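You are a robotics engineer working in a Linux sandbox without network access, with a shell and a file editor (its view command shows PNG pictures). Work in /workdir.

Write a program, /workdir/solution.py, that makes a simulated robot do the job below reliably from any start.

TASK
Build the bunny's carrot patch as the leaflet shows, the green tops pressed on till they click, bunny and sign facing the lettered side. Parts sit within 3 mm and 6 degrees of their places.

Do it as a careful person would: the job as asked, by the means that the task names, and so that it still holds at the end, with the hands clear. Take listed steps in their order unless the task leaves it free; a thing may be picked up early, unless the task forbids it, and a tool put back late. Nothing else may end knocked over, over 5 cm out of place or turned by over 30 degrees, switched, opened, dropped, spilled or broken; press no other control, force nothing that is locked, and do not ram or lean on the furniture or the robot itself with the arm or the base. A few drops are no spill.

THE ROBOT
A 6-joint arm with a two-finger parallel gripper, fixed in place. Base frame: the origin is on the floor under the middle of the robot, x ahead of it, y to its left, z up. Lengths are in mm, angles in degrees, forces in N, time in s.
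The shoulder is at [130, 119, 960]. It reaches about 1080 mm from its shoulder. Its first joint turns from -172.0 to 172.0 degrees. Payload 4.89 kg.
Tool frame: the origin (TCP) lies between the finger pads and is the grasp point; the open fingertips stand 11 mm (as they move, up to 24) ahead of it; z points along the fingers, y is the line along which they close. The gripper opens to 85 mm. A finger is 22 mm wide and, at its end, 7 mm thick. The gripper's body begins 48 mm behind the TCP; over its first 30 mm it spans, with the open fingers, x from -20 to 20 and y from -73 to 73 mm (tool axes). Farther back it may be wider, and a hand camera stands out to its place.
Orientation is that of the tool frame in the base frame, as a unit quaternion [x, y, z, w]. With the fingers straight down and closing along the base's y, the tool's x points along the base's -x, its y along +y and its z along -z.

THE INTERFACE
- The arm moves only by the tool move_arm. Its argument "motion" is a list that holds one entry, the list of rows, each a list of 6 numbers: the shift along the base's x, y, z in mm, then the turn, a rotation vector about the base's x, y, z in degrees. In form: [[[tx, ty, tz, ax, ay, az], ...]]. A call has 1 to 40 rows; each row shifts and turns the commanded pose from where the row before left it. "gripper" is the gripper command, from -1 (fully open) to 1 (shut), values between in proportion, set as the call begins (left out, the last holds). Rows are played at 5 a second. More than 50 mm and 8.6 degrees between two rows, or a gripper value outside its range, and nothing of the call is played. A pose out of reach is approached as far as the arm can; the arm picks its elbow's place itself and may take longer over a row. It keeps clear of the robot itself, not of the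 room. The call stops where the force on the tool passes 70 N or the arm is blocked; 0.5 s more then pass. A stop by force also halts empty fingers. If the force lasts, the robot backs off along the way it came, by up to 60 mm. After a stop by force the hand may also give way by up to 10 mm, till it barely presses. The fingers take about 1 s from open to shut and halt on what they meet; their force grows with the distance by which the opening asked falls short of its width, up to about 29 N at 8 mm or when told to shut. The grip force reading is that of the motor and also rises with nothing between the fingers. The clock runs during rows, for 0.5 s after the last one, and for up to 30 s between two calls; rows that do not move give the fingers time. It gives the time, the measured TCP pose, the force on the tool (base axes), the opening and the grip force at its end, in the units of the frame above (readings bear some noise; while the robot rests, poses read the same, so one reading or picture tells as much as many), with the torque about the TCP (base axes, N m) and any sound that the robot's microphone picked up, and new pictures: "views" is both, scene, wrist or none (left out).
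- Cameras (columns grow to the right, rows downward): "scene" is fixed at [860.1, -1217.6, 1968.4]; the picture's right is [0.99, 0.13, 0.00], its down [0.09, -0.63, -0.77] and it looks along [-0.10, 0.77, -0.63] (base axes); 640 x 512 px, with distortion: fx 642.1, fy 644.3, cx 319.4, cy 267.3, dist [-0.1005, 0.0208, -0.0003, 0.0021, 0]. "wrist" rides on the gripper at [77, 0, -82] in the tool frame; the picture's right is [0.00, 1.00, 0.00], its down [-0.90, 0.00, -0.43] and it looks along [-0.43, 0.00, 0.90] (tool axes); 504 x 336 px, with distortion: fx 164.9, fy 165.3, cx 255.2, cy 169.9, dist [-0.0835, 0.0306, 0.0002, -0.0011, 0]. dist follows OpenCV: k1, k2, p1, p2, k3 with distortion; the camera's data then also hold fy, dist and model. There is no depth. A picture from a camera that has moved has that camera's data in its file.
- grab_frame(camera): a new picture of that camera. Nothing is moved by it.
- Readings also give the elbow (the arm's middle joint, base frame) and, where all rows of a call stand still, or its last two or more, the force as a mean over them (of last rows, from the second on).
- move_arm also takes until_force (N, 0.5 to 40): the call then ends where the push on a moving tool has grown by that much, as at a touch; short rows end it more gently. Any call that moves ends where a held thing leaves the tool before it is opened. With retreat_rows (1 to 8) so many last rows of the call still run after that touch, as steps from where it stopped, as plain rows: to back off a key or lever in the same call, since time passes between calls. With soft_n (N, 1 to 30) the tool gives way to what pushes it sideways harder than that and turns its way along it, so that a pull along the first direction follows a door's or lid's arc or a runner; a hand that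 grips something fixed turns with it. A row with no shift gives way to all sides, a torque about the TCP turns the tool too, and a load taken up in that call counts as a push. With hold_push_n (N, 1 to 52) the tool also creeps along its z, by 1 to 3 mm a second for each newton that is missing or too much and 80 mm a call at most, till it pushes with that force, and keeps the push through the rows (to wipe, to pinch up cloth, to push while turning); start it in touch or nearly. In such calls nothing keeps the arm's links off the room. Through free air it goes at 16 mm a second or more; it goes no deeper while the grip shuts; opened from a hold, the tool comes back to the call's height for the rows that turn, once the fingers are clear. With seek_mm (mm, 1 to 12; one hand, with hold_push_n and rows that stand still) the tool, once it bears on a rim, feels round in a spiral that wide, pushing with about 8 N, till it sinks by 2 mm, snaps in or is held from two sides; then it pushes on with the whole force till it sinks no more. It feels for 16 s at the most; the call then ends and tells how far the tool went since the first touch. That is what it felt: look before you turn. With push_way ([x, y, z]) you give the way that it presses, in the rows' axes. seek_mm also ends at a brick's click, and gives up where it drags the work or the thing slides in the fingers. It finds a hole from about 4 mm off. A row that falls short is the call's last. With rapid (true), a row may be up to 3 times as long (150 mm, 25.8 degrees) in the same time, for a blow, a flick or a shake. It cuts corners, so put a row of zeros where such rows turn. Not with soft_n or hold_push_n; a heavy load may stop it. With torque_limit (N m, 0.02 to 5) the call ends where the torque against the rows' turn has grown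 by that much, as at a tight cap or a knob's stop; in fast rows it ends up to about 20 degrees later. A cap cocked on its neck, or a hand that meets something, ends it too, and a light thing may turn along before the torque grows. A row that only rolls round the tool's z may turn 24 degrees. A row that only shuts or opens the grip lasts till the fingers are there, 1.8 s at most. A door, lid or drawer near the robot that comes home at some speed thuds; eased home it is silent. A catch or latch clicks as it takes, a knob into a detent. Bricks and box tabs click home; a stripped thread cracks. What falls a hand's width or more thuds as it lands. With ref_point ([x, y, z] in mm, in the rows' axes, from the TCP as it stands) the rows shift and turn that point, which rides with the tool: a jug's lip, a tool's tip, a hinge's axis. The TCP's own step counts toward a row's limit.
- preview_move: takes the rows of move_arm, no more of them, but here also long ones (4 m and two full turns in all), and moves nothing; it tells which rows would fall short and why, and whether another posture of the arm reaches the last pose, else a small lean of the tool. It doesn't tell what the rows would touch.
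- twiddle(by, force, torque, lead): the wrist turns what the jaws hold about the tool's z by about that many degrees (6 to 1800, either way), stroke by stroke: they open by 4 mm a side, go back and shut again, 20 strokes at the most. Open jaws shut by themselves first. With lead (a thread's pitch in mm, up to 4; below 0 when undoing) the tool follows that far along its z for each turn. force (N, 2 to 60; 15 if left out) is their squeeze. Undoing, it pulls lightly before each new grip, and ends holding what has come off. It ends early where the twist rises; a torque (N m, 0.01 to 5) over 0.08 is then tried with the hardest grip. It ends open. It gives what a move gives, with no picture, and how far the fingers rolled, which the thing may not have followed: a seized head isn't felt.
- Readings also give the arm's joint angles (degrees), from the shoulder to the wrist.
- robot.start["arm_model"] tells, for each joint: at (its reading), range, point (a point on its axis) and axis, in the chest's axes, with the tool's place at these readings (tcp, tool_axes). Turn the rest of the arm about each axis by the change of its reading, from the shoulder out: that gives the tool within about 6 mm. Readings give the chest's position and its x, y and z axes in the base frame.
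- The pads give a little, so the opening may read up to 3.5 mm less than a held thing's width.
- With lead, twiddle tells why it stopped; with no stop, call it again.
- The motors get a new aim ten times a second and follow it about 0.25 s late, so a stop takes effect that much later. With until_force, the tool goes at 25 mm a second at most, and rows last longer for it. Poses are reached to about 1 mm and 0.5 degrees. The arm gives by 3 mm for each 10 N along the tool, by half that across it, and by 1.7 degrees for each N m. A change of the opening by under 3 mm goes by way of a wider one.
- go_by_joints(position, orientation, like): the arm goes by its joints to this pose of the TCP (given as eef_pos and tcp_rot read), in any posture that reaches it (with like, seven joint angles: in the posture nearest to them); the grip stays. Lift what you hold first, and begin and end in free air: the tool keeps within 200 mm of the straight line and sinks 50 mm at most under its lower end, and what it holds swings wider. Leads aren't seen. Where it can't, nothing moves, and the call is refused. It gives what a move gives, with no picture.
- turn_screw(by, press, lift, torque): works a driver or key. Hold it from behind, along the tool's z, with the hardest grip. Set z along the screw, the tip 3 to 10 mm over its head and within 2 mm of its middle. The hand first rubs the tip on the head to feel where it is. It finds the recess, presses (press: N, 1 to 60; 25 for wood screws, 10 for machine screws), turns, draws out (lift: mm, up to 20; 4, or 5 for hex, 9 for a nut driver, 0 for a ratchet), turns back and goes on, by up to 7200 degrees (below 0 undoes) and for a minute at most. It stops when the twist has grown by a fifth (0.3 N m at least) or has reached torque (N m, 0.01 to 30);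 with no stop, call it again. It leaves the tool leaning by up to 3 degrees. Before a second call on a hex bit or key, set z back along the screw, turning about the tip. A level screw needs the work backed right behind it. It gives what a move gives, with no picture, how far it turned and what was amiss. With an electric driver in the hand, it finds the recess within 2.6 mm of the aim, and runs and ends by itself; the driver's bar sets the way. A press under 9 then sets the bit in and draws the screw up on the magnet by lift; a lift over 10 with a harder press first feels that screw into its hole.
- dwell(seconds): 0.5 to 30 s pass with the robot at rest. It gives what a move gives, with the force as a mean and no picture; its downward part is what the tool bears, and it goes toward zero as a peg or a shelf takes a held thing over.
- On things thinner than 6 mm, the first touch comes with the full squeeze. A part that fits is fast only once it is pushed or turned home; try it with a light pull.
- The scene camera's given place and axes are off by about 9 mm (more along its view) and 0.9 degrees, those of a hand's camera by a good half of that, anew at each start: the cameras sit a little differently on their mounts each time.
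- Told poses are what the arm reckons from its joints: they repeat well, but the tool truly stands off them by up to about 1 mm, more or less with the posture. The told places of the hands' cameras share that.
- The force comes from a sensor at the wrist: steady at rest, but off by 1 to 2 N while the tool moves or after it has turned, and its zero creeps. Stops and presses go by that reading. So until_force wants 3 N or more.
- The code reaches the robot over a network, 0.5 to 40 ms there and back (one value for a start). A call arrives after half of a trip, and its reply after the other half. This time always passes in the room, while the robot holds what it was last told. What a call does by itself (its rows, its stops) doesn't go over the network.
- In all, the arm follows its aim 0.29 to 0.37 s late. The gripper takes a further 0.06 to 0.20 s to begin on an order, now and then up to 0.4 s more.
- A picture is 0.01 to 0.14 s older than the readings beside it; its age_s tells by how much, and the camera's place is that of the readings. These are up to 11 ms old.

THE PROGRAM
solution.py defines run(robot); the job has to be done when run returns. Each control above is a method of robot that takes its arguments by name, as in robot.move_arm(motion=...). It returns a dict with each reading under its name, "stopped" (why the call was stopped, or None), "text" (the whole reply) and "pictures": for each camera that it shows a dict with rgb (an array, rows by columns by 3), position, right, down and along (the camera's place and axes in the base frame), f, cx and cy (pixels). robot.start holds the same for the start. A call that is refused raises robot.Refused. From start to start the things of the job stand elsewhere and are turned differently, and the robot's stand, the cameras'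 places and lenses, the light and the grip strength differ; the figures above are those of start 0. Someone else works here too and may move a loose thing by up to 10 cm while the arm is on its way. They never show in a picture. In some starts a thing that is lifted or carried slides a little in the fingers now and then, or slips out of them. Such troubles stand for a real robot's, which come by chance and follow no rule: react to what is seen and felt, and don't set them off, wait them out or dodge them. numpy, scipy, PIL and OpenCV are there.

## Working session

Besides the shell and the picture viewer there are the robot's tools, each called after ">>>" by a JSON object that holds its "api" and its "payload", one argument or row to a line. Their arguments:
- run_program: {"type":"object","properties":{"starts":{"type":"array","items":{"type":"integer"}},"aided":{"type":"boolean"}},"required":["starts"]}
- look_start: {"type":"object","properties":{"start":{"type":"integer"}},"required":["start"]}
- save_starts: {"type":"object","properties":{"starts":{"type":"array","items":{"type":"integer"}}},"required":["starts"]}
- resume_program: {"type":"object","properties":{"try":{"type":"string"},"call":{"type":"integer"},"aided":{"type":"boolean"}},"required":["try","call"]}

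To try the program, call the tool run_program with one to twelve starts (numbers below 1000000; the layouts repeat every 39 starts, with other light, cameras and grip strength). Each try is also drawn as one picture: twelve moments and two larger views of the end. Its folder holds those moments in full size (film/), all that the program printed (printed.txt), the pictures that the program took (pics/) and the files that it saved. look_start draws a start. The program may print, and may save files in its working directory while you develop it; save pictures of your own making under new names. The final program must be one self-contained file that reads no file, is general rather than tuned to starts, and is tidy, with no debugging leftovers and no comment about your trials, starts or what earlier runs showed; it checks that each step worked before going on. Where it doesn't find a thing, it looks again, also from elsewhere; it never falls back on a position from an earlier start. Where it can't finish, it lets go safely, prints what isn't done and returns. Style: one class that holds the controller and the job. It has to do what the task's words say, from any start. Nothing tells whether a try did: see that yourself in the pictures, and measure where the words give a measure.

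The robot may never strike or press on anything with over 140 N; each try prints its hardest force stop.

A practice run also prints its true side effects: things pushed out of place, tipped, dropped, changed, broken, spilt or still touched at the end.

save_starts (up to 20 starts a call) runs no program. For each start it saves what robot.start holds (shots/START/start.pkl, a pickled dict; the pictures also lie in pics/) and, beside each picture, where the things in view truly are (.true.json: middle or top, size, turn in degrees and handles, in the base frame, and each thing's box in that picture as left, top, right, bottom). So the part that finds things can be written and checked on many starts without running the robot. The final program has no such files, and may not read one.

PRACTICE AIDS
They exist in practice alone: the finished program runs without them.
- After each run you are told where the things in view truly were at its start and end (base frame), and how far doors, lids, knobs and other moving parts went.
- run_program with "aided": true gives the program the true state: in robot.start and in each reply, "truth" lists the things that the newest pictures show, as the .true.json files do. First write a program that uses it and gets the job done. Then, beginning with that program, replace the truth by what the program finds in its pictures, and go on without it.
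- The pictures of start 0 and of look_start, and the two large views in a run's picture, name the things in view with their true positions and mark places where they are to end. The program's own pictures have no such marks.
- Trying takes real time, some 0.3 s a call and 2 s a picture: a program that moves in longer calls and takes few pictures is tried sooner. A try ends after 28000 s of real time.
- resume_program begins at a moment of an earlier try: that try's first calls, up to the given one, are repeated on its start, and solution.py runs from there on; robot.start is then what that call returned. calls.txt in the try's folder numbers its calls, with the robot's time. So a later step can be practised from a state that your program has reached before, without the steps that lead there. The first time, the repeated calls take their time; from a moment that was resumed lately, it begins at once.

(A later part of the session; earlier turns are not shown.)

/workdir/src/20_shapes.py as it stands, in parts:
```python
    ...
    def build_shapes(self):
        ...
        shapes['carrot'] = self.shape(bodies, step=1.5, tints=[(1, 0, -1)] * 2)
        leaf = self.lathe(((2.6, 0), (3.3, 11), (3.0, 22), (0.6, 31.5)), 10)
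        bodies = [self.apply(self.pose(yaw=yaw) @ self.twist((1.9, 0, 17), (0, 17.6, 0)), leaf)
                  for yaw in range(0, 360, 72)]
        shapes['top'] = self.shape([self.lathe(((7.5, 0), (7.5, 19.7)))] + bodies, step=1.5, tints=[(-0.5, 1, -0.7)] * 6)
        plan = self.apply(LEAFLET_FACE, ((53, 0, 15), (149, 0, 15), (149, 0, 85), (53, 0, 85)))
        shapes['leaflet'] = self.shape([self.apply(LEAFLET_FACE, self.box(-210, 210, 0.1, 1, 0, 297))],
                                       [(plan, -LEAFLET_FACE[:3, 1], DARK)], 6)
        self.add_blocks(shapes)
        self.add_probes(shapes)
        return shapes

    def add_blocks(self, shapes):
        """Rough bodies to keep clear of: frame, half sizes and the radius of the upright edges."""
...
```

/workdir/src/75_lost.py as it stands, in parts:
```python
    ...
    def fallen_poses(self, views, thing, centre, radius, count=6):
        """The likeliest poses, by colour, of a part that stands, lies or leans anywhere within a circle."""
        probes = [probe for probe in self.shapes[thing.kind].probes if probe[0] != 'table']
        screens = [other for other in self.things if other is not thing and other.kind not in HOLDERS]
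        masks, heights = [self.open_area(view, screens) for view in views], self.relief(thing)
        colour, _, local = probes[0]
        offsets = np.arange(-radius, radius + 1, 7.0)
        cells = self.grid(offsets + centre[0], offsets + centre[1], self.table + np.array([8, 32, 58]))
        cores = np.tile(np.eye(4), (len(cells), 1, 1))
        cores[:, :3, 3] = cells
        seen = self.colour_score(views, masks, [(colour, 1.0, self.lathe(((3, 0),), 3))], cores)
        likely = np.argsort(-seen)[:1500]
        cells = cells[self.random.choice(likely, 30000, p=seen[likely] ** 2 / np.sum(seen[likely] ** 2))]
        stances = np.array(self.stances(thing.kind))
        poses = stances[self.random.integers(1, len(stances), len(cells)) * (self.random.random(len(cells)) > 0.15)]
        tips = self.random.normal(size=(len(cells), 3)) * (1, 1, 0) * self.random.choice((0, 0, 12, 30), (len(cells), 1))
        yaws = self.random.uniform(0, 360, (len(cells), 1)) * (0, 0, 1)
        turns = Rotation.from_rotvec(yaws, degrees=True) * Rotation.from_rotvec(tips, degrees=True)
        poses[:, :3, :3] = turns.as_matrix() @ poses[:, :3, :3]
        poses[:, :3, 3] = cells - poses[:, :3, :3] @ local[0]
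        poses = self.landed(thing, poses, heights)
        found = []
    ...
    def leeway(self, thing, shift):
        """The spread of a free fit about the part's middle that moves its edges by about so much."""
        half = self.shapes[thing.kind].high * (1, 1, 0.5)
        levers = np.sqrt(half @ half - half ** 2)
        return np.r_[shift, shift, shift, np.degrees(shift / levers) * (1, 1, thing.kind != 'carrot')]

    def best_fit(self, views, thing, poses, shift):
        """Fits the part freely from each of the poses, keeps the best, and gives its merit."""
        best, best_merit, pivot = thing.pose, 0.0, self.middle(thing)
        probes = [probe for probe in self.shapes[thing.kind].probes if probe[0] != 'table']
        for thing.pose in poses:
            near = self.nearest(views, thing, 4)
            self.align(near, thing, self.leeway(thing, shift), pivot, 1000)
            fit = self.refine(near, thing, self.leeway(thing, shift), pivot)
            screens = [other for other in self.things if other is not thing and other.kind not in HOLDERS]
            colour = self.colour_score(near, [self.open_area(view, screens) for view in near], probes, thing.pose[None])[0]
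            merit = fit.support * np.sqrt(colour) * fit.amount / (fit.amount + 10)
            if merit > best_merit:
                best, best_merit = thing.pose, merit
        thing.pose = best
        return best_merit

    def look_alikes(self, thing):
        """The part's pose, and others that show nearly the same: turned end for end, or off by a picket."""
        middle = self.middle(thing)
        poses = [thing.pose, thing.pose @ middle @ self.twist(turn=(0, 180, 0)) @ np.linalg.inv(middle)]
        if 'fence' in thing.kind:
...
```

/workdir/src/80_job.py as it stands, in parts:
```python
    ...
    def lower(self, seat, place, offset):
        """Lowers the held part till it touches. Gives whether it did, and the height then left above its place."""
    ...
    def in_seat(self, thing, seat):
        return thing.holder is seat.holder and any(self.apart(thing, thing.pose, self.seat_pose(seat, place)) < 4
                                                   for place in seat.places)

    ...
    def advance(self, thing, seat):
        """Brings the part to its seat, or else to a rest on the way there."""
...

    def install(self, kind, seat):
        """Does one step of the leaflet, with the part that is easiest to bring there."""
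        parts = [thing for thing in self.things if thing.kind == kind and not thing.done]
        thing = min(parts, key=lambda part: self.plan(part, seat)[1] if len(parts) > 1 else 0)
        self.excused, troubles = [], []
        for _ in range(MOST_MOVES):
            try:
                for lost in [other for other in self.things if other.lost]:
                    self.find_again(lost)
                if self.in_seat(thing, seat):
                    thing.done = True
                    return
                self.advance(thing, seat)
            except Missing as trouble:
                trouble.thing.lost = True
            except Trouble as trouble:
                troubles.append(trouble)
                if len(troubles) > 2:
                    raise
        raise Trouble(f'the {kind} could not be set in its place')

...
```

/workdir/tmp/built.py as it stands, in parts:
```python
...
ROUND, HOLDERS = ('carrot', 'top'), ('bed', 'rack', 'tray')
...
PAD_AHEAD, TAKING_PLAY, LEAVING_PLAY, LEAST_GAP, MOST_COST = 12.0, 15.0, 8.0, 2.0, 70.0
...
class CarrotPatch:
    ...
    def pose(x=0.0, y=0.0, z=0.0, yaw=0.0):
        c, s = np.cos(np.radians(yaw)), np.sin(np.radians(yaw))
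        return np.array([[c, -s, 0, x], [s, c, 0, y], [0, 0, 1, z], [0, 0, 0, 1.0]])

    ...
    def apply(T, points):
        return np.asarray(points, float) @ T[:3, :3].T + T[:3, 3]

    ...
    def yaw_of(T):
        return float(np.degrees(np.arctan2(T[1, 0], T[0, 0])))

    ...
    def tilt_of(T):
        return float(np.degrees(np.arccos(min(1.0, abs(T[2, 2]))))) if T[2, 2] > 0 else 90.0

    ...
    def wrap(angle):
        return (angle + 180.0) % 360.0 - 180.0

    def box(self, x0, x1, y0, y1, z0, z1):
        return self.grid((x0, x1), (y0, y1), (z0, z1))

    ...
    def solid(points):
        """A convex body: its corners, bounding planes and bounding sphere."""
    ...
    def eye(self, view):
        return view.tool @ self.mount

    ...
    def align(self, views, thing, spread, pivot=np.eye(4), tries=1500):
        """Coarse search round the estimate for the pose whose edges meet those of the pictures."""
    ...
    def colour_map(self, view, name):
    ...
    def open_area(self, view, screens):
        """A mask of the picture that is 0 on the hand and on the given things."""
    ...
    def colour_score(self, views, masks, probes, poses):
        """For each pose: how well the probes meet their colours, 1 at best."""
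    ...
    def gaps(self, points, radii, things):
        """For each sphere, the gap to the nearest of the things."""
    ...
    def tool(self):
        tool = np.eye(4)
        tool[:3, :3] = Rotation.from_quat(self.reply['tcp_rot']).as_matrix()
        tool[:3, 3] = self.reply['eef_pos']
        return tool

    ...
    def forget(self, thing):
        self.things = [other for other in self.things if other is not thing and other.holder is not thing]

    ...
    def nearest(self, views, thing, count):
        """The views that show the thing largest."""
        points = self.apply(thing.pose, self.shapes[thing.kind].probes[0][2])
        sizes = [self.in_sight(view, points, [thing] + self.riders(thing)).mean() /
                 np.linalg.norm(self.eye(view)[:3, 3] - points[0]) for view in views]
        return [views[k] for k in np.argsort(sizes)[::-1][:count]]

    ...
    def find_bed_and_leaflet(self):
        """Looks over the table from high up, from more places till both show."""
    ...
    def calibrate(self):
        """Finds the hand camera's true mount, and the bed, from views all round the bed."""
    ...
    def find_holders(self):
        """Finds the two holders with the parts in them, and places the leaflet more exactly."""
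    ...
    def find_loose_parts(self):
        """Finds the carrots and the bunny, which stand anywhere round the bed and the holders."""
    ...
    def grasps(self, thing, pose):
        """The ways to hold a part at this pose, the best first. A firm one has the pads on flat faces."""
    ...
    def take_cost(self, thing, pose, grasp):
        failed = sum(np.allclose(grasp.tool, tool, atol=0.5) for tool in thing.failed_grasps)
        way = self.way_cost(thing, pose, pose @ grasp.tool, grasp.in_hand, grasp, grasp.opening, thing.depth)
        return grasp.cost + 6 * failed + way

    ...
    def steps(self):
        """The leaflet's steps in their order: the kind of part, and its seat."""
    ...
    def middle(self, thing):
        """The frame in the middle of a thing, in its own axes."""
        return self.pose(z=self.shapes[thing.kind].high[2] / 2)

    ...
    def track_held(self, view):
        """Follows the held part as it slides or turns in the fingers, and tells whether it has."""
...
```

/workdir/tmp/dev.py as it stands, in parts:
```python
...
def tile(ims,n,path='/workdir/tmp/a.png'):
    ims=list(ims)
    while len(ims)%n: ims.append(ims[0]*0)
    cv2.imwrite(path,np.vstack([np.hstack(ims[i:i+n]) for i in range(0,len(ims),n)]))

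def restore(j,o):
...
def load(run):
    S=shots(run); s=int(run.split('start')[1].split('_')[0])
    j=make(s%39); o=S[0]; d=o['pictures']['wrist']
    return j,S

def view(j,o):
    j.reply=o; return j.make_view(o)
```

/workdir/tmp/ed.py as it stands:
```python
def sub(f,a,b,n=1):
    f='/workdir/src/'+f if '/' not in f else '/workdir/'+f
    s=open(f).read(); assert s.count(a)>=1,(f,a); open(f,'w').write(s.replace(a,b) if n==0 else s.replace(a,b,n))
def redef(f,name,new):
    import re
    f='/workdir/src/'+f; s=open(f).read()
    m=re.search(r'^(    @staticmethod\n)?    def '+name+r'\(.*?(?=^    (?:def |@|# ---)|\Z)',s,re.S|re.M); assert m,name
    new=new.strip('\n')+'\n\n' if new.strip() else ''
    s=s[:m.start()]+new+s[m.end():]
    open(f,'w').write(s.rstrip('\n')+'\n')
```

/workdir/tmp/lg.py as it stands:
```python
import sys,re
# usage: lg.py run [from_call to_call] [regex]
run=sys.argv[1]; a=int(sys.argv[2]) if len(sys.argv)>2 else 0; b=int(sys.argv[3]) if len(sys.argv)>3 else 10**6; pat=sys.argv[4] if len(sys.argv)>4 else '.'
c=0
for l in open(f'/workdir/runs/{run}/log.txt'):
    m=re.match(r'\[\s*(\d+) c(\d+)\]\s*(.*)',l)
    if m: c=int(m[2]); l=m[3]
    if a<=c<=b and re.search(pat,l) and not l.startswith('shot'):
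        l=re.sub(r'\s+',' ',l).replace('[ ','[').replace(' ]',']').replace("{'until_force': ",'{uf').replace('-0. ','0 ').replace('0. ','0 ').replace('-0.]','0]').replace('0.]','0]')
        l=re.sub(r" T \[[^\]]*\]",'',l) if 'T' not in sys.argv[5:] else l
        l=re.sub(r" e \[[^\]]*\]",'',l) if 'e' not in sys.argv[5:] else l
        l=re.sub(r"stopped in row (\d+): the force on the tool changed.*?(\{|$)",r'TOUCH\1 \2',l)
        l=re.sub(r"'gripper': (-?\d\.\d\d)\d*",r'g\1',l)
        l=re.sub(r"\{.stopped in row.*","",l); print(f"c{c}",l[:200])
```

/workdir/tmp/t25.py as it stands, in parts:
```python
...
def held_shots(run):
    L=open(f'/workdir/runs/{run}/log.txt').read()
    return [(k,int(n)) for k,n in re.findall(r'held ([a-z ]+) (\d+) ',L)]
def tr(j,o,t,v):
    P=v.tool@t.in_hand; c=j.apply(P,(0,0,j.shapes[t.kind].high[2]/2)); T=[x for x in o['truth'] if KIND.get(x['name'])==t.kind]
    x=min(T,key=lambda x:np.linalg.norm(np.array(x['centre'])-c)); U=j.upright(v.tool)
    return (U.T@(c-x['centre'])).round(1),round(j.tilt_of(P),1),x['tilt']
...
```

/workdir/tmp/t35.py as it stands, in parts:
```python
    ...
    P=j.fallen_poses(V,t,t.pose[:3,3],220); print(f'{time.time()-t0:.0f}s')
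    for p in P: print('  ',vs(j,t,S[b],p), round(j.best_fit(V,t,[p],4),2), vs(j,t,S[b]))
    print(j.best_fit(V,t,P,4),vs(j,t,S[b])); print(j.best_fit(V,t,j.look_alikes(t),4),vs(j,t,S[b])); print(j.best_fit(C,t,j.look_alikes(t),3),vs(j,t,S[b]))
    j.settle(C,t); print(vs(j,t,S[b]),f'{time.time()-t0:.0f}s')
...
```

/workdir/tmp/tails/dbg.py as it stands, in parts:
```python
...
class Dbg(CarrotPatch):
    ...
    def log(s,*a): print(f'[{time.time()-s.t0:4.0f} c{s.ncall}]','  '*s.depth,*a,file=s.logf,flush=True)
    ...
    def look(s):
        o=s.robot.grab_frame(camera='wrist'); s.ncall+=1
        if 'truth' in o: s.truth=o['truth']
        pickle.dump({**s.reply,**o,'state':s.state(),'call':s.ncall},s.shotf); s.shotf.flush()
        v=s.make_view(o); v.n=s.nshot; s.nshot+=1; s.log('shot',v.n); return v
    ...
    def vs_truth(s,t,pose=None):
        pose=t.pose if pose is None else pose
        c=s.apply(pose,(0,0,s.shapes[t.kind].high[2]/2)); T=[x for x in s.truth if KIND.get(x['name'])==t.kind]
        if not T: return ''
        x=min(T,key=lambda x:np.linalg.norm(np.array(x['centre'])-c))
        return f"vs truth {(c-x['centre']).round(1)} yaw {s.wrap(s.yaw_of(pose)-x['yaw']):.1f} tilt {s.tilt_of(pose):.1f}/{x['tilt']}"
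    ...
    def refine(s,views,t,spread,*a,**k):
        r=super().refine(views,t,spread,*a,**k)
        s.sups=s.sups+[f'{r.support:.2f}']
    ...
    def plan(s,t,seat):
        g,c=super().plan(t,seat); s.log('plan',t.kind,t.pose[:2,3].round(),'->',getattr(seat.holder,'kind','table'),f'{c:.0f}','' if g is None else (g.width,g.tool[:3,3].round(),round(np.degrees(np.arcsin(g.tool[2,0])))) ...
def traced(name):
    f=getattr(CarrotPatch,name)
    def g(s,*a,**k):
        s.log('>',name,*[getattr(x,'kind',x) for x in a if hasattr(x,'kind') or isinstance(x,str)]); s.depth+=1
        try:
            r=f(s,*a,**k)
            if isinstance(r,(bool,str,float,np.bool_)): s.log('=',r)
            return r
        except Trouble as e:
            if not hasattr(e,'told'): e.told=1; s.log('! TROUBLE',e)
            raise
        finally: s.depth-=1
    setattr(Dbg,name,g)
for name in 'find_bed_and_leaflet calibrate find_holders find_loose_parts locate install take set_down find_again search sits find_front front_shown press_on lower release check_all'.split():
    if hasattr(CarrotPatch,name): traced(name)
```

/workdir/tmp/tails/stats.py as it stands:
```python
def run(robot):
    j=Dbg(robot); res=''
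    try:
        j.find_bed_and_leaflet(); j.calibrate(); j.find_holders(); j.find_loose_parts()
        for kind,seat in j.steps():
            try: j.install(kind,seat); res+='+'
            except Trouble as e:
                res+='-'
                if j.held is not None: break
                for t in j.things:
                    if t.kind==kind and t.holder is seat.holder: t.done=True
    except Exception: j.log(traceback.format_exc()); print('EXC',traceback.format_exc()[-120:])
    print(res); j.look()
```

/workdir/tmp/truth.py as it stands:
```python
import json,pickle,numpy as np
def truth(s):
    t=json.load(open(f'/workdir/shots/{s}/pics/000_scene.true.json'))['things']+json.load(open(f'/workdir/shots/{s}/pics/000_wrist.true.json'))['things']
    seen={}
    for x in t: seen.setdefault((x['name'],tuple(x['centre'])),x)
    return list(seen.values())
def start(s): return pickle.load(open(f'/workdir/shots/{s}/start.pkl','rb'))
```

View /workdir/tmp/a.png

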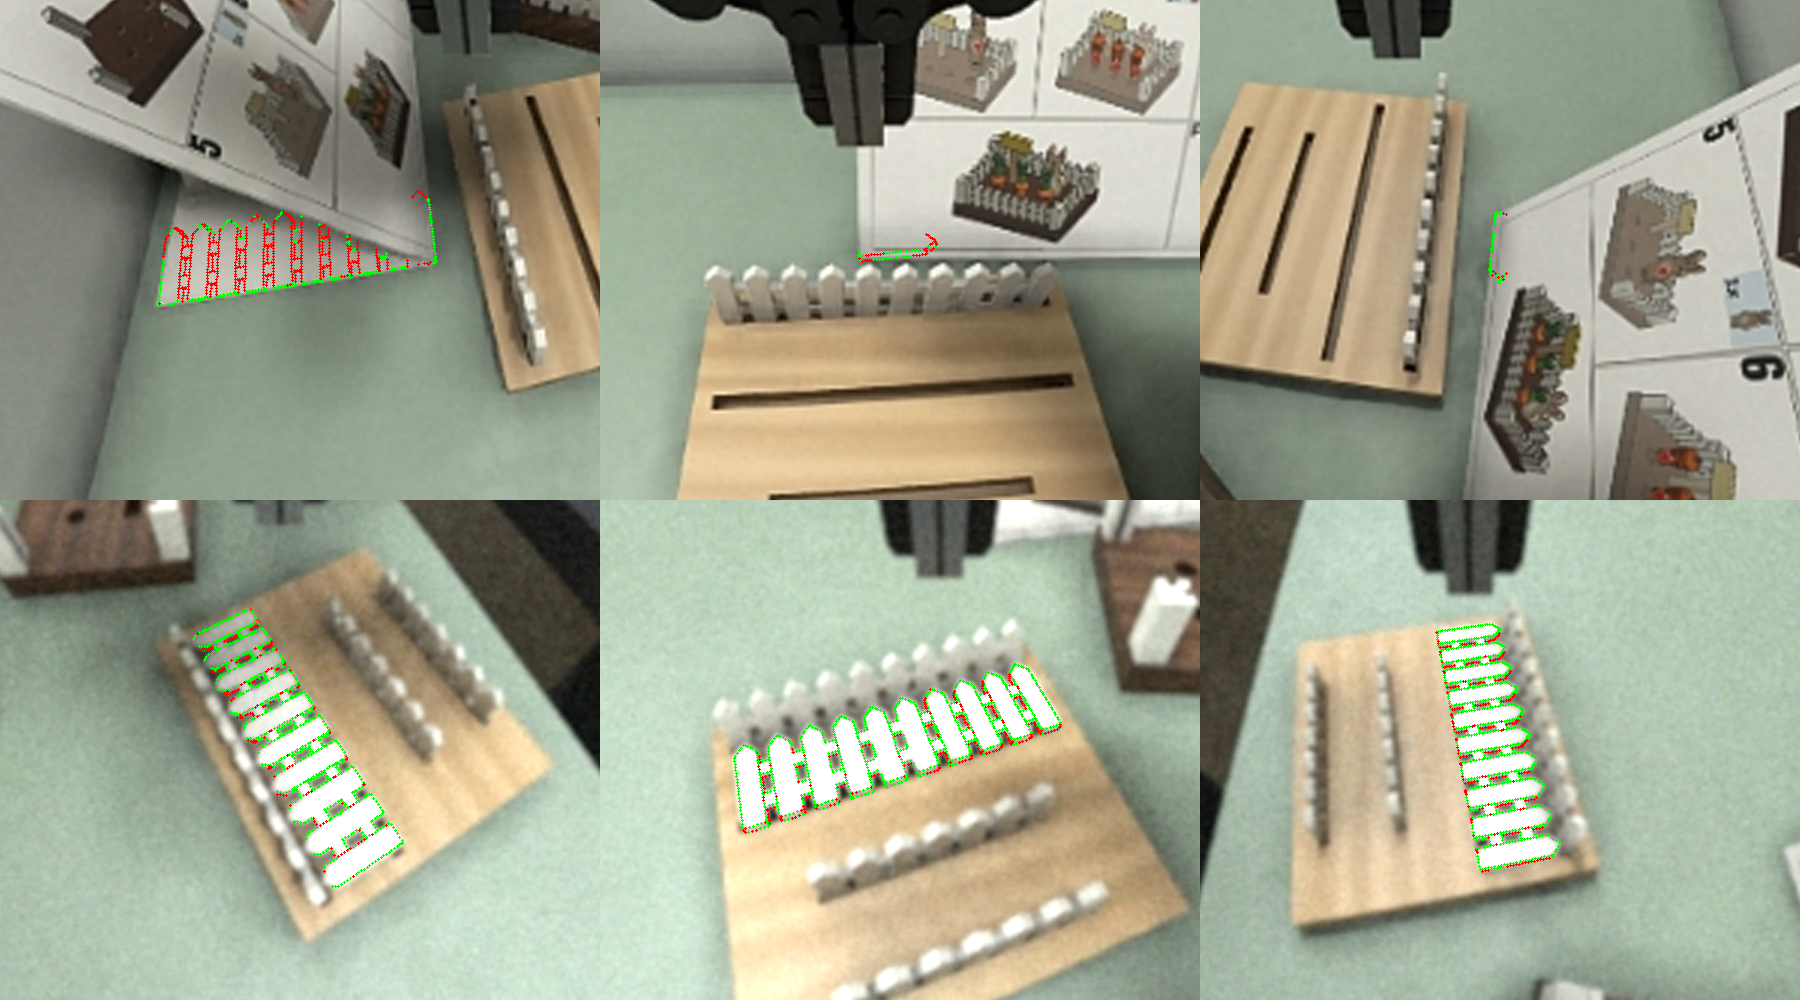

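```bash
cd /workdir/tmp; python3 - <<'E'
from ed import *
sub('20_shapes.py',"""        self.add_blocks(shapes)
""","""        shapes['leaflet'].solids.append(self.solid(self.box(-214, 214, -92, 100, 0, 3)))
        self.add_blocks(shapes)
""")
E
python3 t35.py | head -11; cat > t36.py <<'E'
# offline: track_held on all held shots + check_seated supports
from dev import *
from t25 import held_shots,tr
import time,re
for run in sys.argv[1:]:
    j,S=load(run); out=[]; nw=0; N=0
    for kind,n in held_shots(run):
        o=S[n]; restore(j,o); v=view(j,o); t=j.held
        if t is None: continue
        b=t.in_hand.copy(); e0=tr(j,o,t,v); t0=time.time(); m=j.track_held(v); dt=time.time()-t0; e1=tr(j,o,t,v); N+=1; nw+=dt>1.5
        if m or np.abs(e1[0]).max()>2.5: out.append(f"  {n} {kind[:5]} {'M'*int(m)} {dt:.0f}s {e0[0]} > {e1[0]} tilt {e1[1]}/{e1[2]}")
    print(run,N,'wide',nw); print('\n'.join(out),flush=True)
E
python3 t36.py 014_start3 014_start13 014_start20 013_start8 > o1.txt & python3 t36.py 014_start10 014_start16 014_start21 013_start2 > o2.txt; wait; cat o1.txt o2.txt
```

```text
1s
   [218. 188.  52.] yaw -30/-86 tilt 114/4 z 740-925/[746.0, 812.0] 0.09 [222. 181.  50.] yaw -30/-86 tilt 113/4 z 741-920/[746.0, 812.0]
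   [226. 156.  48.] yaw -146/-86 tilt 110/4 z 736-920/[746.0, 812.0] 0.06 [229. 153.  45.] yaw -155/-86 tilt 115/4 z 733-917/[746.0, 812.0]
   [213. 168.  52.] yaw -31/-86 tilt 122/4 z 740-925/[746.0, 812.0] 0.07 [219. 165.  50.] yaw -30/-86 tilt 125/4 z 740-922/[746.0, 812.0]
   [223. 149.  46.] yaw 39/-86 tilt 103/4 z 739-913/[746.0, 812.0] 0.07 [226. 147.  45.] yaw 36/-86 tilt 108/4 z 739-911/[746.0, 812.0]
   [218. 193.  54.] yaw -21/-86 tilt 117/4 z 740-929/[746.0, 812.0] 0.06 [222. 187.  52.] yaw -19/-86 tilt 118/4 z 740-925/[746.0, 812.0]
   [218. 139.  39.] yaw 43/-86 tilt 93/4 z 740-897/[746.0, 812.0] 0.14 [218. 136.  36.] yaw 38/-86 tilt 86/4 z 740-890/[746.0, 812.0]
0.13904087574252721 [220. 138.  35.] yaw 40/-86 tilt 86/4 z 739-889/[746.0, 812.0]
0.1969249483778528 [227. 145.  15.] yaw 41/-86 tilt 75/4 z 715-871/[746.0, 812.0]
0.28481504139808883 [216. 135.  26.] yaw -141/-86 tilt 110/4 z 725-886/[746.0, 812.0]
[216. 135.  26.] yaw -141/-86 tilt 110/4 z 725-886/[746.0, 812.0] 6s
014_start3 11 wide 9
  22 short M 4s [-3.9 -1.1 23.6] > [-1.  -1.1  0.3] tilt 16.1/16
  23 short M 4s [-8.4 -0.2 18.5] > [-1.3 -0.3  0.9] tilt 23.0/23
  24 short M 4s [-8.2 -0.1 18.3] > [-1.2 -0.2  0.9] tilt 22.5/22
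  25 short M 4s [-8.4 -0.2 18. ] > [-1.5 -0.2  0.6] tilt 22.5/23
  26 short M 4s [-7.8 -0.1 17.8] > [-0.8 -0.1  0.4] tilt 22.6/23
  27 short M 4s [-8.4 -0.4 18.2] > [-1.3 -0.4  0.7] tilt 22.7/23
  28 short M 4s [-7.6 -0.6 18.1] > [-0.6 -0.6  0.7] tilt 22.7/23
  29 short M 4s [-7.8 -0.1 18.5] > [-0.8 -0.2  1.4] tilt 22.8/23
  30 short M 4s [-8.4 -0.8 18.4] > [-0.6 -0.9  1. ] tilt 23.7/24
014_start13 13 wide 9
  28 short M 4s [-0.6 -0.1 20. ] > [ 0.3 -0.  -0.8] tilt 3.4/3
  29 short M 3s [-0.5  0.2 20.1] > [ 0.5  0.2 -0.5] tilt 3.4/3
  30 short M 4s [-4.1 -0.2 18.6] > [-1.5 -0.2  2.2] tilt 13.8/16
  31 short M 4s [-4.8 -0.5 13.8] > [ 1.3 -0.4 -1. ] tilt 21.0/20
  32 short M 4s [-9.9 -0.4  9. ] > [ 0.3 -0.3 -0.6] tilt 30.4/29
  33 short M 4s [-9.8 -0.8  9.5] > [-20.8  -0.8  14.8] tilt 29.1/30
  34 short M 3s [-9.5  0.  15. ] > [-11.    0.2   9.8] tilt 31.3/29
  35 short M 3s [-10.   -0.2   9.6] > [-0.5 -0.1 -0.6] tilt 29.8/31
  36 short M 3s [-10.3  -0.3   9.3] > [ 0.4 -0.3 -0.5] tilt 33.0/33
014_start20 22 wide 1
  22 short M 0s [-0.3  0.2  9. ] > [-0.   0.   0.1] tilt 5.7/6
  28 short M 0s [-0.   0.5  2.2] > [-0.1  0.4 -0.3] tilt 1.6/2
  66 top M 4s [-1.1  0.5 -3.5] > [-0.7  0.2 -0.5] tilt 1.3/2
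013_start8 25 wide 10

014_start10 25 wide 0
  42 sign  0s [ 1.4  0.2 -2.8] > [ 1.4  0.2 -2.7] tilt 0.3/0
014_start16 30 wide 0
  41 sign  0s [ 0.6 -0.5 -2.1] > [ 1.1 -0.4 -2.7] tilt 0.1/0
  47 sign  0s [ 0.9  0.2 -3.3] > [ 1.2  0.2 -3.2] tilt 0.2/1
  48 sign  0s [ 1.4  0.1 -2.6] > [ 1.5  0.1 -2.7] tilt 0.3/1
  53 sign  0s [ 1.  -0.5 -2.7] > [ 1.1 -0.5 -2.8] tilt 0.1/0
  54 sign  0s [ 1.4 -0.6 -2.7] > [ 1.5 -0.6 -2.7] tilt 0.2/0
014_start21 24 wide 2
  41 sign  0s [ 1.  -0.2 -2.7] > [ 1.4 -0.2 -2.7] tilt 0.3/0
  42 sign  0s [ 1.1  0.1 -3. ] > [ 1.2  0.1 -3. ] tilt 0.2/0
013_start2 24 wide 2
  28 short M 0s [ 0.1 -0.1  3.1] > [-0.1 -0.1 -0.6] tilt 1.9/2
```

```bash
cd /workdir/tmp; python3 - <<'E'
from ed import *
sub('75_lost.py',"""        cores = np.tile(np.eye(4), (len(cells), 1, 1))
""","""        cells = cells[self.gaps(cells, 0, [self.leaflet]) > 3]
        cores = np.tile(np.eye(4), (len(cells), 1, 1))
""")
sub('75_lost.py',"""        likely = np.argsort(-seen)[:1500]
        cells = cells[self.random.choice(likely, 30000, p=seen[likely] ** 2 / np.sum(seen[likely] ** 2))]
""","""        cells = cells[self.random.choice(len(cells), 60000, p=seen ** 3 / np.sum(seen ** 3))]
""")
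E
python3 t35.py | head -11; python3 - <<'E'
from dev import *
j,S=load('014_start20'); restore(j,S[84]); V=[view(j,o) for o in S[84:87]]
tile([cv2.rotate(np.hstack([v.rgb[...,::-1],np.dstack([j.colour_map(v,'white')*255]*3)]),cv2.ROTATE_180).astype(np.uint8) for v in V],1)
E
```

```text
1s
   [-1. -5. 19.] yaw 93/-86 tilt 9/4 z 758-836/[746.0, 812.0] 0.36 [-1. -7. 18.] yaw 93/-86 tilt 8/4 z 764-830/[746.0, 812.0]
   [217. 162.  54.] yaw 17/-86 tilt 118/4 z 740-929/[746.0, 812.0] 0.1 [217. 159.  53.] yaw 11/-86 tilt 120/4 z 740-926/[746.0, 812.0]
   [231. 131.  34.] yaw -122/-86 tilt 112/4 z 736-892/[746.0, 812.0] 0.06 [233. 128.  34.] yaw -123/-86 tilt 121/4 z 737-891/[746.0, 812.0]
   [213. 170.  52.] yaw -27/-86 tilt 122/4 z 740-925/[746.0, 812.0] 0.08 [217. 170.  51.] yaw -30/-86 tilt 123/4 z 741-922/[746.0, 812.0]
   [212.  25.  40.] yaw -14/-86 tilt 121/4 z 740-902/[746.0, 812.0] 0.16 [211.  19.  37.] yaw -15/-86 tilt 113/4 z 735-899/[746.0, 812.0]
   [222. 142.  51.] yaw -157/-86 tilt 58/4 z 736-921/[746.0, 812.0] 0.09 [220. 141.  48.] yaw -160/-86 tilt 58/4 z 734-917/[746.0, 812.0]
0.3580067225387722 [-1. -6. 16.] yaw 93/-86 tilt 11/4 z 754-834/[746.0, 812.0]
0.389475036440604 [-2. -6. 11.] yaw -87/-86 tilt 169/4 z 751-830/[746.0, 812.0]
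0.36999938840314567 [-1. -1.  6.] yaw 93/-86 tilt 8/4 z 746-822/[746.0, 812.0]
[-1.  0.  3.] yaw 93/-86 tilt 7/4 z 745-819/[746.0, 812.0] 6s
```

View /workdir/tmp/a.png

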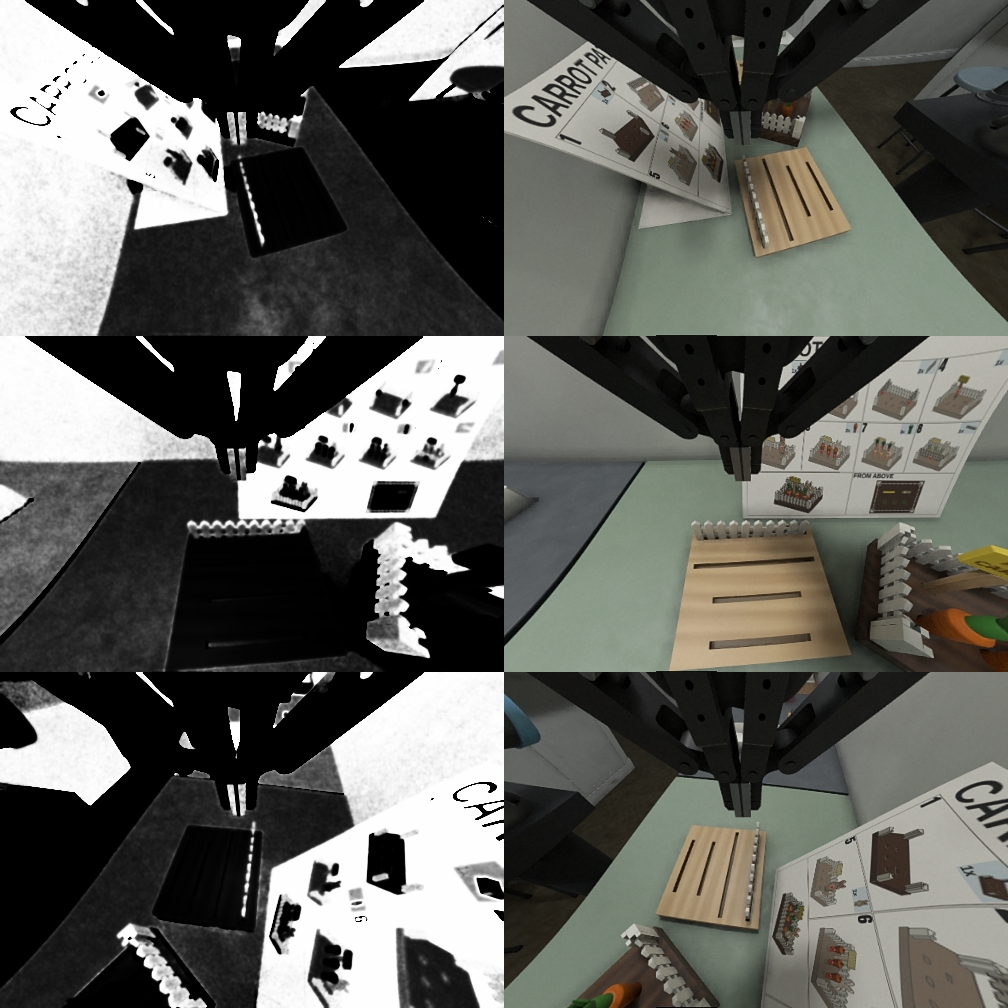

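```bash
cd /workdir/tmp; python3 - <<'E'
from ed import *
redef('75_lost.py','best_fit','''
    def best_fit(self, views, thing, poses, shift):
        """Fits the part freely from each of the poses, keeps the best, and gives its merit."""
        pivot, spread = self.middle(thing), self.leeway(thing, shift)
        probes = [probe for probe in self.shapes[thing.kind].probes if probe[0] != 'table']
        screens = [other for other in self.things if other is not thing and other.kind not in HOLDERS]
        masks, fits = {id(view): self.open_area(view, screens) for view in views}, [(0.0, thing.pose)]
        for thing.pose in poses:
            near, last = self.nearest(views, thing, 4), 0.0
            for _ in range(5):
                self.align(near, thing, spread, pivot, 1000)
                fit = self.refine(near, thing, spread, pivot)
                colour = self.colour_score(near, [masks[id(view)] for view in near], probes, thing.pose[None])[0]
                fits.append((fit.support * colour ** 0.3 * fit.amount / (fit.amount + 10), thing.pose))
                if fits[-1][0] < last + 0.01:
                    break
                last = fits[-1][0]
        merit, thing.pose = max(fits, key=lambda entry: entry[0])
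        return merit
''')
sub('tmp/t35.py',"print(j.best_fit(V,t,P,4)","P+=[j.rack.pose@j.pose(0,75,6)] if '20' in run else []; print(j.best_fit(V,t,P,4)")
sub('80_job.py',"""        parts = [thing for thing in self.things if thing.kind == kind and not thing.done]
        thing = min(parts, key=lambda part: self.plan(part, seat)[1] if len(parts) > 1 else 0)
        self.excused, troubles = [], []
""","""        parts = [thing for thing in self.things if thing.kind == kind and not thing.done]
        self.excused, troubles = [], []
""")
sub('80_job.py',"""                if self.in_seat(thing, seat):
                    thing.done = True
                    return
                self.advance(thing, seat)
""","""                for thing in parts:
                    if self.in_seat(thing, seat):
                        thing.done = True
                        return
                self.advance(self.held or self.handiest(parts, seat), seat)
""")
sub('80_job.py',"""    def install(self, kind, seat):""","""    def handiest(self, parts, seat):
        \"\"\"Of parts alike, the one that is easiest to bring to the seat, or else to take at all.\"\"\"
        def bother(part):
            cost = self.plan(part, seat)[1]
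            if cost < MOST_COST:
                return cost
            return cost + min(self.take_cost(part, part.pose, grasp) for grasp in self.grasps(part, part.pose))

        return min(parts, key=bother) if len(parts) > 1 else parts[0]

    def install(self, kind, seat):""")
s=open('/workdir/tmp/tails/dbg.py').read()
s=s.replace("'' if g is None else (g.width,g.tool[:3,3].round(),round(np.degrees(np.arcsin(g.tool[2,0]))))","'' if g is None else (g.width,g.tool[:3,3].round(),round(np.degrees(np.arccos(-(t.pose@g.tool)[2,2]))))")
s=s.replace("search sits find_front front_shown press_on lower release check_all","search check_seated find_front front_shown press_on release check_all best_fit drag")
s=s.replace("def traced(name):","""    def lower(s,seat,place,offset):
        r=super().lower(seat,place,offset); s.log('lower',s.held.kind,offset.round(1),'short',place.short,r[0],f'{r[1]:.1f}'); return r
    def search(s,t):
        s.nsearch=getattr(s,'nsearch',0)+1; s.log('SEARCH',t.kind,'first shot',s.nshot)
        super().search(t); z=s.apply(t.pose,s.shapes[t.kind].edges[:,:3])[:,2]
        s.log('FOUND',t.kind,getattr(t.holder,'kind',None),t.pose[:2,3].round(),f'z {z.min():.0f}-{z.max():.0f}',s.vs_truth(t))
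def traced(name):""")
s=s.replace("find_again search check","find_again check")
s=s.replace("""        return f"vs truth {(c-x['centre']).round(1)} yaw {s.wrap(s.yaw_of(pose)-x['yaw']):.1f} tilt {s.tilt_of(pose):.1f}/{x['tilt']}\"""","""        return f"vs {(c-x['centre']).round(1)} yaw {s.wrap(s.yaw_of(pose)-x['yaw']):.1f} tilt {np.degrees(np.arccos(np.clip(pose[2,2],-1,1))):.1f}/{x['tilt']}\"""")
s=s.replace("s.log('=',r)","s.log('=',round(r,2) if isinstance(r,float) else r)")
open('/workdir/tmp/tails/dbg.py','w').write(s)
open('/workdir/tmp/tails/stats.py','w').write('''def run(robot):
    j=Dbg(robot); res=''
    try:
        j.find_bed_and_leaflet(); j.calibrate(); j.find_holders(); j.find_loose_parts()
        for kind,seat in j.steps():
            j.nsearch=0
            try: j.install(kind,seat); res+=str(j.nsearch) if j.nsearch else '+'
            except Trouble as e:
                res+='-'
                if j.held is not None: break
                for t in list(j.things):
                    if t.lost: j.forget(t)
            except (ValueError,IndexError): j.log(traceback.format_exc()); res+='E'
    except Exception: j.log(traceback.format_exc()); print('EXC',traceback.format_exc()[-120:])
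    print(res); j.look()
''')
E
python3 t35.py | grep -v '^  '; cd ..; tmp/mk.sh stats
```

```text
1s
0.6324074095835283 [-3.  0. -0.] yaw -86/-86 tilt 6/4 z 746-811/[746.0, 812.0]
0.6181218207532034 [-2.  0. -0.] yaw -86/-86 tilt 5/4 z 746-811/[746.0, 812.0]
0.5844635247558096 [-1.  1. -0.] yaw -86/-86 tilt 5/4 z 745-812/[746.0, 812.0]
[-1.  1. -0.] yaw -86/-86 tilt 5/4 z 745-812/[746.0, 812.0] 13s
1s
0.6707128872747034 [0. 0. 0.] yaw 99/-81 tilt 91/90 z 760-767/[760.0, 766.0]
0.6698675493960398 [0. 0. 0.] yaw 99/-81 tilt 91/90 z 760-767/[760.0, 766.0]
0.7292961777497415 [-0.  1. -0.] yaw 99/-81 tilt 91/90 z 760-766/[760.0, 766.0]
[-0.  1. -0.] yaw 99/-81 tilt 90/90 z 760-766/[760.0, 766.0] 12s
1906 solution.py
```

>>> {"api": "run_program", "payload": {
  "starts": [3,19],
  "aided": true
}}

```text
start 3: the program ran to its end; ended at 559 s after 269 calls; force stops 0; side effects: none; picture: runs/015_start3/film.png
truly, at the start (base frame, mm): garden bed middle [536.0, -456.0, 783.0], turned -91.0 degrees; short picket fence middle [440.0, -172.0, 772.0], turned -96.0 degrees; short picket fence middle [490.0, -177.0, 772.0], turned -96.0 degrees; long picket fence middle [539.0, -182.0, 772.0], turned -96.0 degrees; long picket fence middle [589.0, -187.0, 772.0], turned -96.0 degrees; wooden carrot middle [407.0, -443.0, 781.0], turned -52.0 degrees; wooden carrot middle [689.0, -644.0, 781.0], turned -75.0 degrees; wooden carrot middle [398.0, -501.0, 781.0], turned 159.0 degrees; wooden bunny middle [663.0, -515.0, 805.0], turned 29.0 degrees; carrot sign middle [596.0, -652.0, 811.0], turned -92.0 degrees; carrot top middle [457.0, -631.0, 787.0], turned -92.0 degrees; carrot top middle [455.0, -693.0, 787.0], turned -92.0 degrees;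 carrot top middle [453.0, -755.0, 787.0], turned -92.0 degrees; fence holder middle [514.0, -179.0, 750.0], turned -96.0 degrees
truly, at the end (base frame, mm): garden bed middle [536.0, -456.0, 783.0], turned -91.0 degrees; short picket fence middle [538.0, -356.0, 796.0], turned -1.0 degrees; short picket fence middle [534.0, -556.0, 796.0], turned -1.0 degrees; long picket fence middle [602.0, -457.0, 796.0], turned -91.0 degrees; long picket fence middle [470.0, -455.0, 796.0], turned -91.0 degrees; wooden carrot middle [512.0, -405.0, 789.0], turned -23.0 degrees; wooden carrot middle [512.0, -455.0, 789.0], turned 45.0 degrees; wooden carrot middle [511.0, -505.0, 789.0], turned -119.0 degrees; wooden bunny middle [561.0, -498.0, 813.0], turned -90.0 degrees; carrot sign middle [562.0, -414.0, 813.0], turned -91.0 degrees; carrot top middle [513.0, -456.0, 845.0], turned -54.0 degrees; carrot top middle [513.0, -406.0, 845.0], turned -55.0 degrees; carrot top middle [512.0, -506.0, 845.0], turned -34.0 degrees; parts holder middle [525.0, -694.0, 756.0], turned -92.0 degrees; leaflet middle [835.0, -445.0, 873.0], turned -90.0 degrees; fence holder middle [514.0, -179.0, 750.0], turned -96.0 degrees
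++++++1+++++

start 19: the program ran to its end; ended at 847 s after 360 calls; force stops 0; side effects: none; picture: runs/015_start19/film.png
truly, at the start (base frame, mm): garden bed middle [511.0, -340.0, 783.0], turned 75.0 degrees; short picket fence middle [327.0, -70.0, 772.0], turned -81.0 degrees; short picket fence middle [376.0, -63.0, 772.0], turned -81.0 degrees; long picket fence middle [425.0, -55.0, 772.0], turned -81.0 degrees; long picket fence middle [475.0, -48.0, 772.0], turned -81.0 degrees; wooden carrot middle [384.0, -770.0, 781.0], turned -7.0 degrees; wooden carrot middle [596.0, -585.0, 781.0], turned 164.0 degrees; wooden carrot middle [499.0, -762.0, 781.0], turned -135.0 degrees; wooden bunny middle [308.0, -368.0, 805.0], turned 150.0 degrees; carrot sign middle [477.0, -560.0, 811.0], turned -86.0 degrees; carrot top middle [336.0, -554.0, 787.0], turned -86.0 degrees; carrot top middle [341.0, -616.0, 787.0], turned -86.0 degrees; carrot top middle [345.0, -678.0, 787.0], turned -86.0 degrees; leaflet middle [733.0, -354.0, 873.0], turned -91.0 degrees; fence holder middle [401.0, -59.0, 750.0], turned -81.0 degrees; parts holder middle [410.0, -610.0, 756.0], turned -86.0 degrees
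truly, at the end (base frame, mm): garden bed middle [511.0, -340.0, 783.0], turned 75.0 degrees; short picket fence middle [450.0, -314.0, 796.0], turned -105.0 degrees; short picket fence middle [575.0, -358.0, 796.0], turned -105.0 degrees; long picket fence middle [332.0, -107.0, 783.0], turned -81.0 degrees; wooden carrot middle [521.0, -395.0, 789.0], turned -128.0 degrees; wooden carrot middle [535.0, -346.0, 789.0], turned -76.0 degrees; wooden carrot middle [548.0, -298.0, 789.0], turned 126.0 degrees; wooden bunny middle [497.0, -293.0, 813.0], turned 75.0 degrees; carrot sign middle [475.0, -373.0, 813.0], turned 75.0 degrees; carrot top middle [336.0, -554.0, 787.0], turned -86.0 degrees; carrot top middle [341.0, -616.0, 787.0], turned -86.0 degrees; carrot top middle [345.0, -678.0, 787.0], turned -86.0 degrees; leaflet middle [733.0, -354.0, 873.0], turned -91.0 degrees; parts holder middle [410.0, -610.0, 756.0], turned -86.0 degrees; fence holder middle [401.0, -59.0, 750.0], turned -81.0 degrees
solution.py:1870: RuntimeWarning: invalid value encountered in arccos
  g,c=super().plan(t,seat); s.log('plan',t.kind,t.pose[:2,3].round(),'->',getattr(seat.holder,'kind','table'),f'{c:.0f}','' if g is None else (g.width,g.tool[:3,3].round(),round(np.degrees(np.arccos(-(t.pose@g.tool)[2,2]))))); return g,c
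+--++++1EEE+
```

```bash
cd /workdir; python3 tmp/lg.py 015_start3 27 9999 'MOVED|DROP|> install|SEARCH|FOUND|TROUBLE|^lower' | cut -c1-150; echo; python3 tmp/lg.py 015_start19 27 9999 'MOVED|DROP|> install|SEARCH|FOUND|TROUBLE|^lower|^plan|Error' | cut -c1-150 | head -70
```

```text
c27 > install long fence
c37 held long fence 16 MOVED d [0.1 -0.1 -5.9 0.1 -0.1 -0.1] before vs [-0.9 -0.3 6.3] yaw 0.4 tilt 0.3/0 after vs [-1. -0.3 0.4] yaw 0.2 tilt 0.1/0
c44 lower long fence [0 0] short 0 True 0.1
c47 > install short fence
c62 lower short fence [0 0] short 0 True -0.2
c65 > install short fence
c80 lower short fence [0 0] short 0 True 2.3
c83 > install sign
c99 lower sign [0 0] short 0 True 0.3
c102 > install bunny
c118 lower bunny [0 0] short 0 True -0.4
c121 > install carrot
c135 lower carrot [0 0] short 0 True -0.0
c138 > install carrot
c147 DROP carrot [446.5, -489.4, 950.5] stopped in row 13: the held thing left the tool; the commanded pose is now the measured one 17 {} t 290.1
c147 ! TROUBLE the carrot is not where it was
c147 SEARCH carrot first shot 55
c161 FOUND carrot None [386. -354.] z 740-767 vs [-0.3 0.1 0.9] yaw 144.2 tilt 85.1/85
c175 lower carrot [0 0] short 0 True -0.6
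c178 > install carrot
c192 lower carrot [0 0] short 0 True -0.2
c195 > install top
c205 held top 77 MOVED d [-0.1 -0.1 5.2 -1.3 2.9 0] before vs [-2.6 -0.4 -6.] yaw -2.9 tilt 0.2/4 after vs [-1.4 -0.7 -0.8] yaw -2.9 tilt 3.3/4
c211 lower top [0 0] short 0 True -0.9
c214 > install top
c228 lower top [0 0] short 0 True -0.5
c231 > install top
c241 held top 90 MOVED d [0.2 0 2.3 -0.7 1.6 -0.1] before vs [-1. -0.1 -3.] yaw -0.8 tilt 0.3/3 after vs [-0.2 -0.6 -0.7] yaw -1.0 tilt 2.1/3
c247 lower top [0 0] short 0 True -1.2
c250 > install long fence
c265 lower long fence [0 0] short 5 False 4.3

c27 > install long fence
c27 plan long fence [377. -62.] -> bed 6 (6.0, array([0., 0., 50]), 0)
c27 plan long fence [327. -70] -> bed 6 (6.0, array([0., 0., 50]), 0)
c27 plan long fence [327. -70] -> bed 6 (6.0, array([0., 0., 50]), 0)
c37 held long fence 16 MOVED d [-4. -0.1 0.6 -0.1 0.8 0] before vs [23.2 -267.4 153.2] yaw 155.6 tilt 0.3/0 after vs [22.2 -270.9 153.8] yaw 155.6 til
c41 held long fence 18 MOVED d [-3.5 0.1 -0.2 0.1 -2.9 0] before vs [23.2 -266.8 97.9] yaw 155.7 tilt 0.2/0 after vs [21.9 -271.4 97.7] yaw 155.7 tilt
c44 lower long fence [0 0] short 0 True 2.5
c47 > install short fence
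c47 plan short fence [475. -48.] -> bed 6 (6.0, array([0., 0., 50]), 0)
c47 plan short fence [426. -56.] -> bed 6 (6.0, array([0., 0., 50]), 0)
c47 plan short fence [426. -56.] -> bed 6 (6.0, array([0., 0., 50]), 0)
c57 held short fence 23 MOVED d [5.1 0 -6. 0 -17. 0] before vs [35.5 -122.5 128.6] yaw -90.5 tilt 0.1/0 after vs [38. -123.2 121.5] yaw -90.5 tilt 17.
c59 held short fence 24 MOVED d [19.3 0.1 -8. 0.1 -31.4 0] before vs [35.8 -122.1 129.6] yaw -90.7 tilt 0.2/0 after vs [30.2 -120.6 117.8] yaw -90.9 t
c64 held short fence 26 MOVED d [-0.5 0 1.2 0 0.7 0] before vs [224.5 38.6 154.] yaw -159.0 tilt 0.2/0 after vs [224.6 38.4 155.2] yaw -159.0 tilt 0.4
c72 held short fence 29 MOVED d [-1.3 0.1 1.1 0.1 0.5 -0.1] before vs [224. 38.2 153.8] yaw -159.0 tilt 0.2/0 after vs [224.5 37.2 154.9] yaw -159.0 t
c77 held short fence 31 MOVED d [29.9 -0.1 -7.9 -0.1 -28.5 0] before vs [-99.7 39.1 130.5] yaw -75.0 tilt 0.1/0 after vs [-117.2 39.2 119.5] yaw -75.0
c83 lower short fence [0 0] short 0 True -3.5
c85 SEARCH short fence first shot 34
c99 FOUND short fence None [336. -135.] z 751-815 vs [-39.2 -75.1 10.9] yaw 179.6 tilt 173.8/0
c99 plan short fence [475. -48.] -> bed 6 (6.0, array([0., 0., 50]), 0)
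c99 plan short fence [336. -135.] -> bed 70 
c99 plan short fence [475. -48.] -> bed 6 (6.0, array([0., 0., 50]), 0)
c109 held short fence 44 MOVED d [3.6 0.2 1.1 0.2 -6.5 -0.1] before vs [34.9 -123.2 129.6] yaw -90.5 tilt 0.3/0 after vs [34.3 -123.1 130.5] yaw -90.7
c113 held short fence 46 MOVED d [-9. 0.1 1.4 0.2 8.2 0] before vs [35.3 -123.1 73.8] yaw -90.7 tilt 0.2/0 after vs [40.4 -124.6 74.9] yaw -90.7 tilt 
c115 lower short fence [0 0] short 0 True 61.4
c119 lower short fence [0 0] short 0 True 61.1
c123 lower short fence [1.2 -0.3] short 0 True 61.3
c127 lower short fence [-1.2 0.3] short 0 True 61.1
c129 held short fence 50 MOVED d [0 0.1 1.1 0.2 0.8 0] before vs [34.6 -122.5 74.3] yaw -90.5 tilt 0.3/0 after vs [34.2 -122.4 75.3] yaw -90.6 tilt 0.
c131 lower short fence [0.3 1.] short 0 True 62.2
c135 lower short fence [-0.3 -1.] short 0 True 61.7
c142 lower short fence [0 0] short 0 True 6.6
c144 SEARCH short fence first shot 54
c158 FOUND short fence None [621. -36.] z 736-789 vs [244.6 27.4 -9.4] yaw 51.0 tilt 179.8/0
c158 plan short fence [621. -36.] -> bed 70 
c158 plan short fence [336. -135.] -> bed 70 
c158 plan short fence [621. -36.] -> bed 70 
c158 plan short fence [621. -36.] -> table 70 
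c158 plan short fence [621. -36.] -> table 70 
c158 plan short fence [621. -36.] -> table 70 
c158 plan short fence [621. -36.] -> table 70 
c158 plan short fence [621. -36.] -> rack 70 
c158 plan short fence [621. -36.] -> table 70 
c158 plan short fence [621. -36.] -> table 70 
c158 plan short fence [621. -36.] -> table 70 
c158 plan short fence [621. -36.] -> table 70 
c158 SEARCH short fence first shot 61
c172 FOUND short fence None [605. -27.] z 736-789 vs [228.9 36. -9.5] yaw 51.0 tilt 179.6/0
c172 plan short fence [605. -27.] -> bed 70 
c172 plan short fence [336. -135.] -> bed 70 
c172 plan short fence [605. -27.] -> bed 70 
c172 plan short fence [605. -27.] -> table 70 
c172 plan short fence [605. -27.] -> table 70 
c172 plan short fence [605. -27.] -> table 70 
c172 plan short fence [605. -27.] -> table 70 
c172 plan short fence [605. -27.] -> rack 70 
c172 plan short fence [605. -27.] -> table 70 
c172 plan short fence [605. -27.] -> table 70 
c172 plan short fence [605. -27.] -> table 70 
c172 plan short fence [605. -27.] -> table 70 
c172 SEARCH short fence first shot 68
c191 ! TROUBLE the arm fell short of its aim
c191 > install short fence
c191 plan short fence [336. -135.] -> bed 70 
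c191 plan short fence [336. -135.] -> table 70 
c191 plan short fence [336. -135.] -> table 70 
c191 plan short fence [336. -135.] -> table 70 
c191 plan short fence [336. -135.] -> table 70 
c191 plan short fence [336. -135.] -> rack 70 
c191 plan short fence [336. -135.] -> table 70 
```

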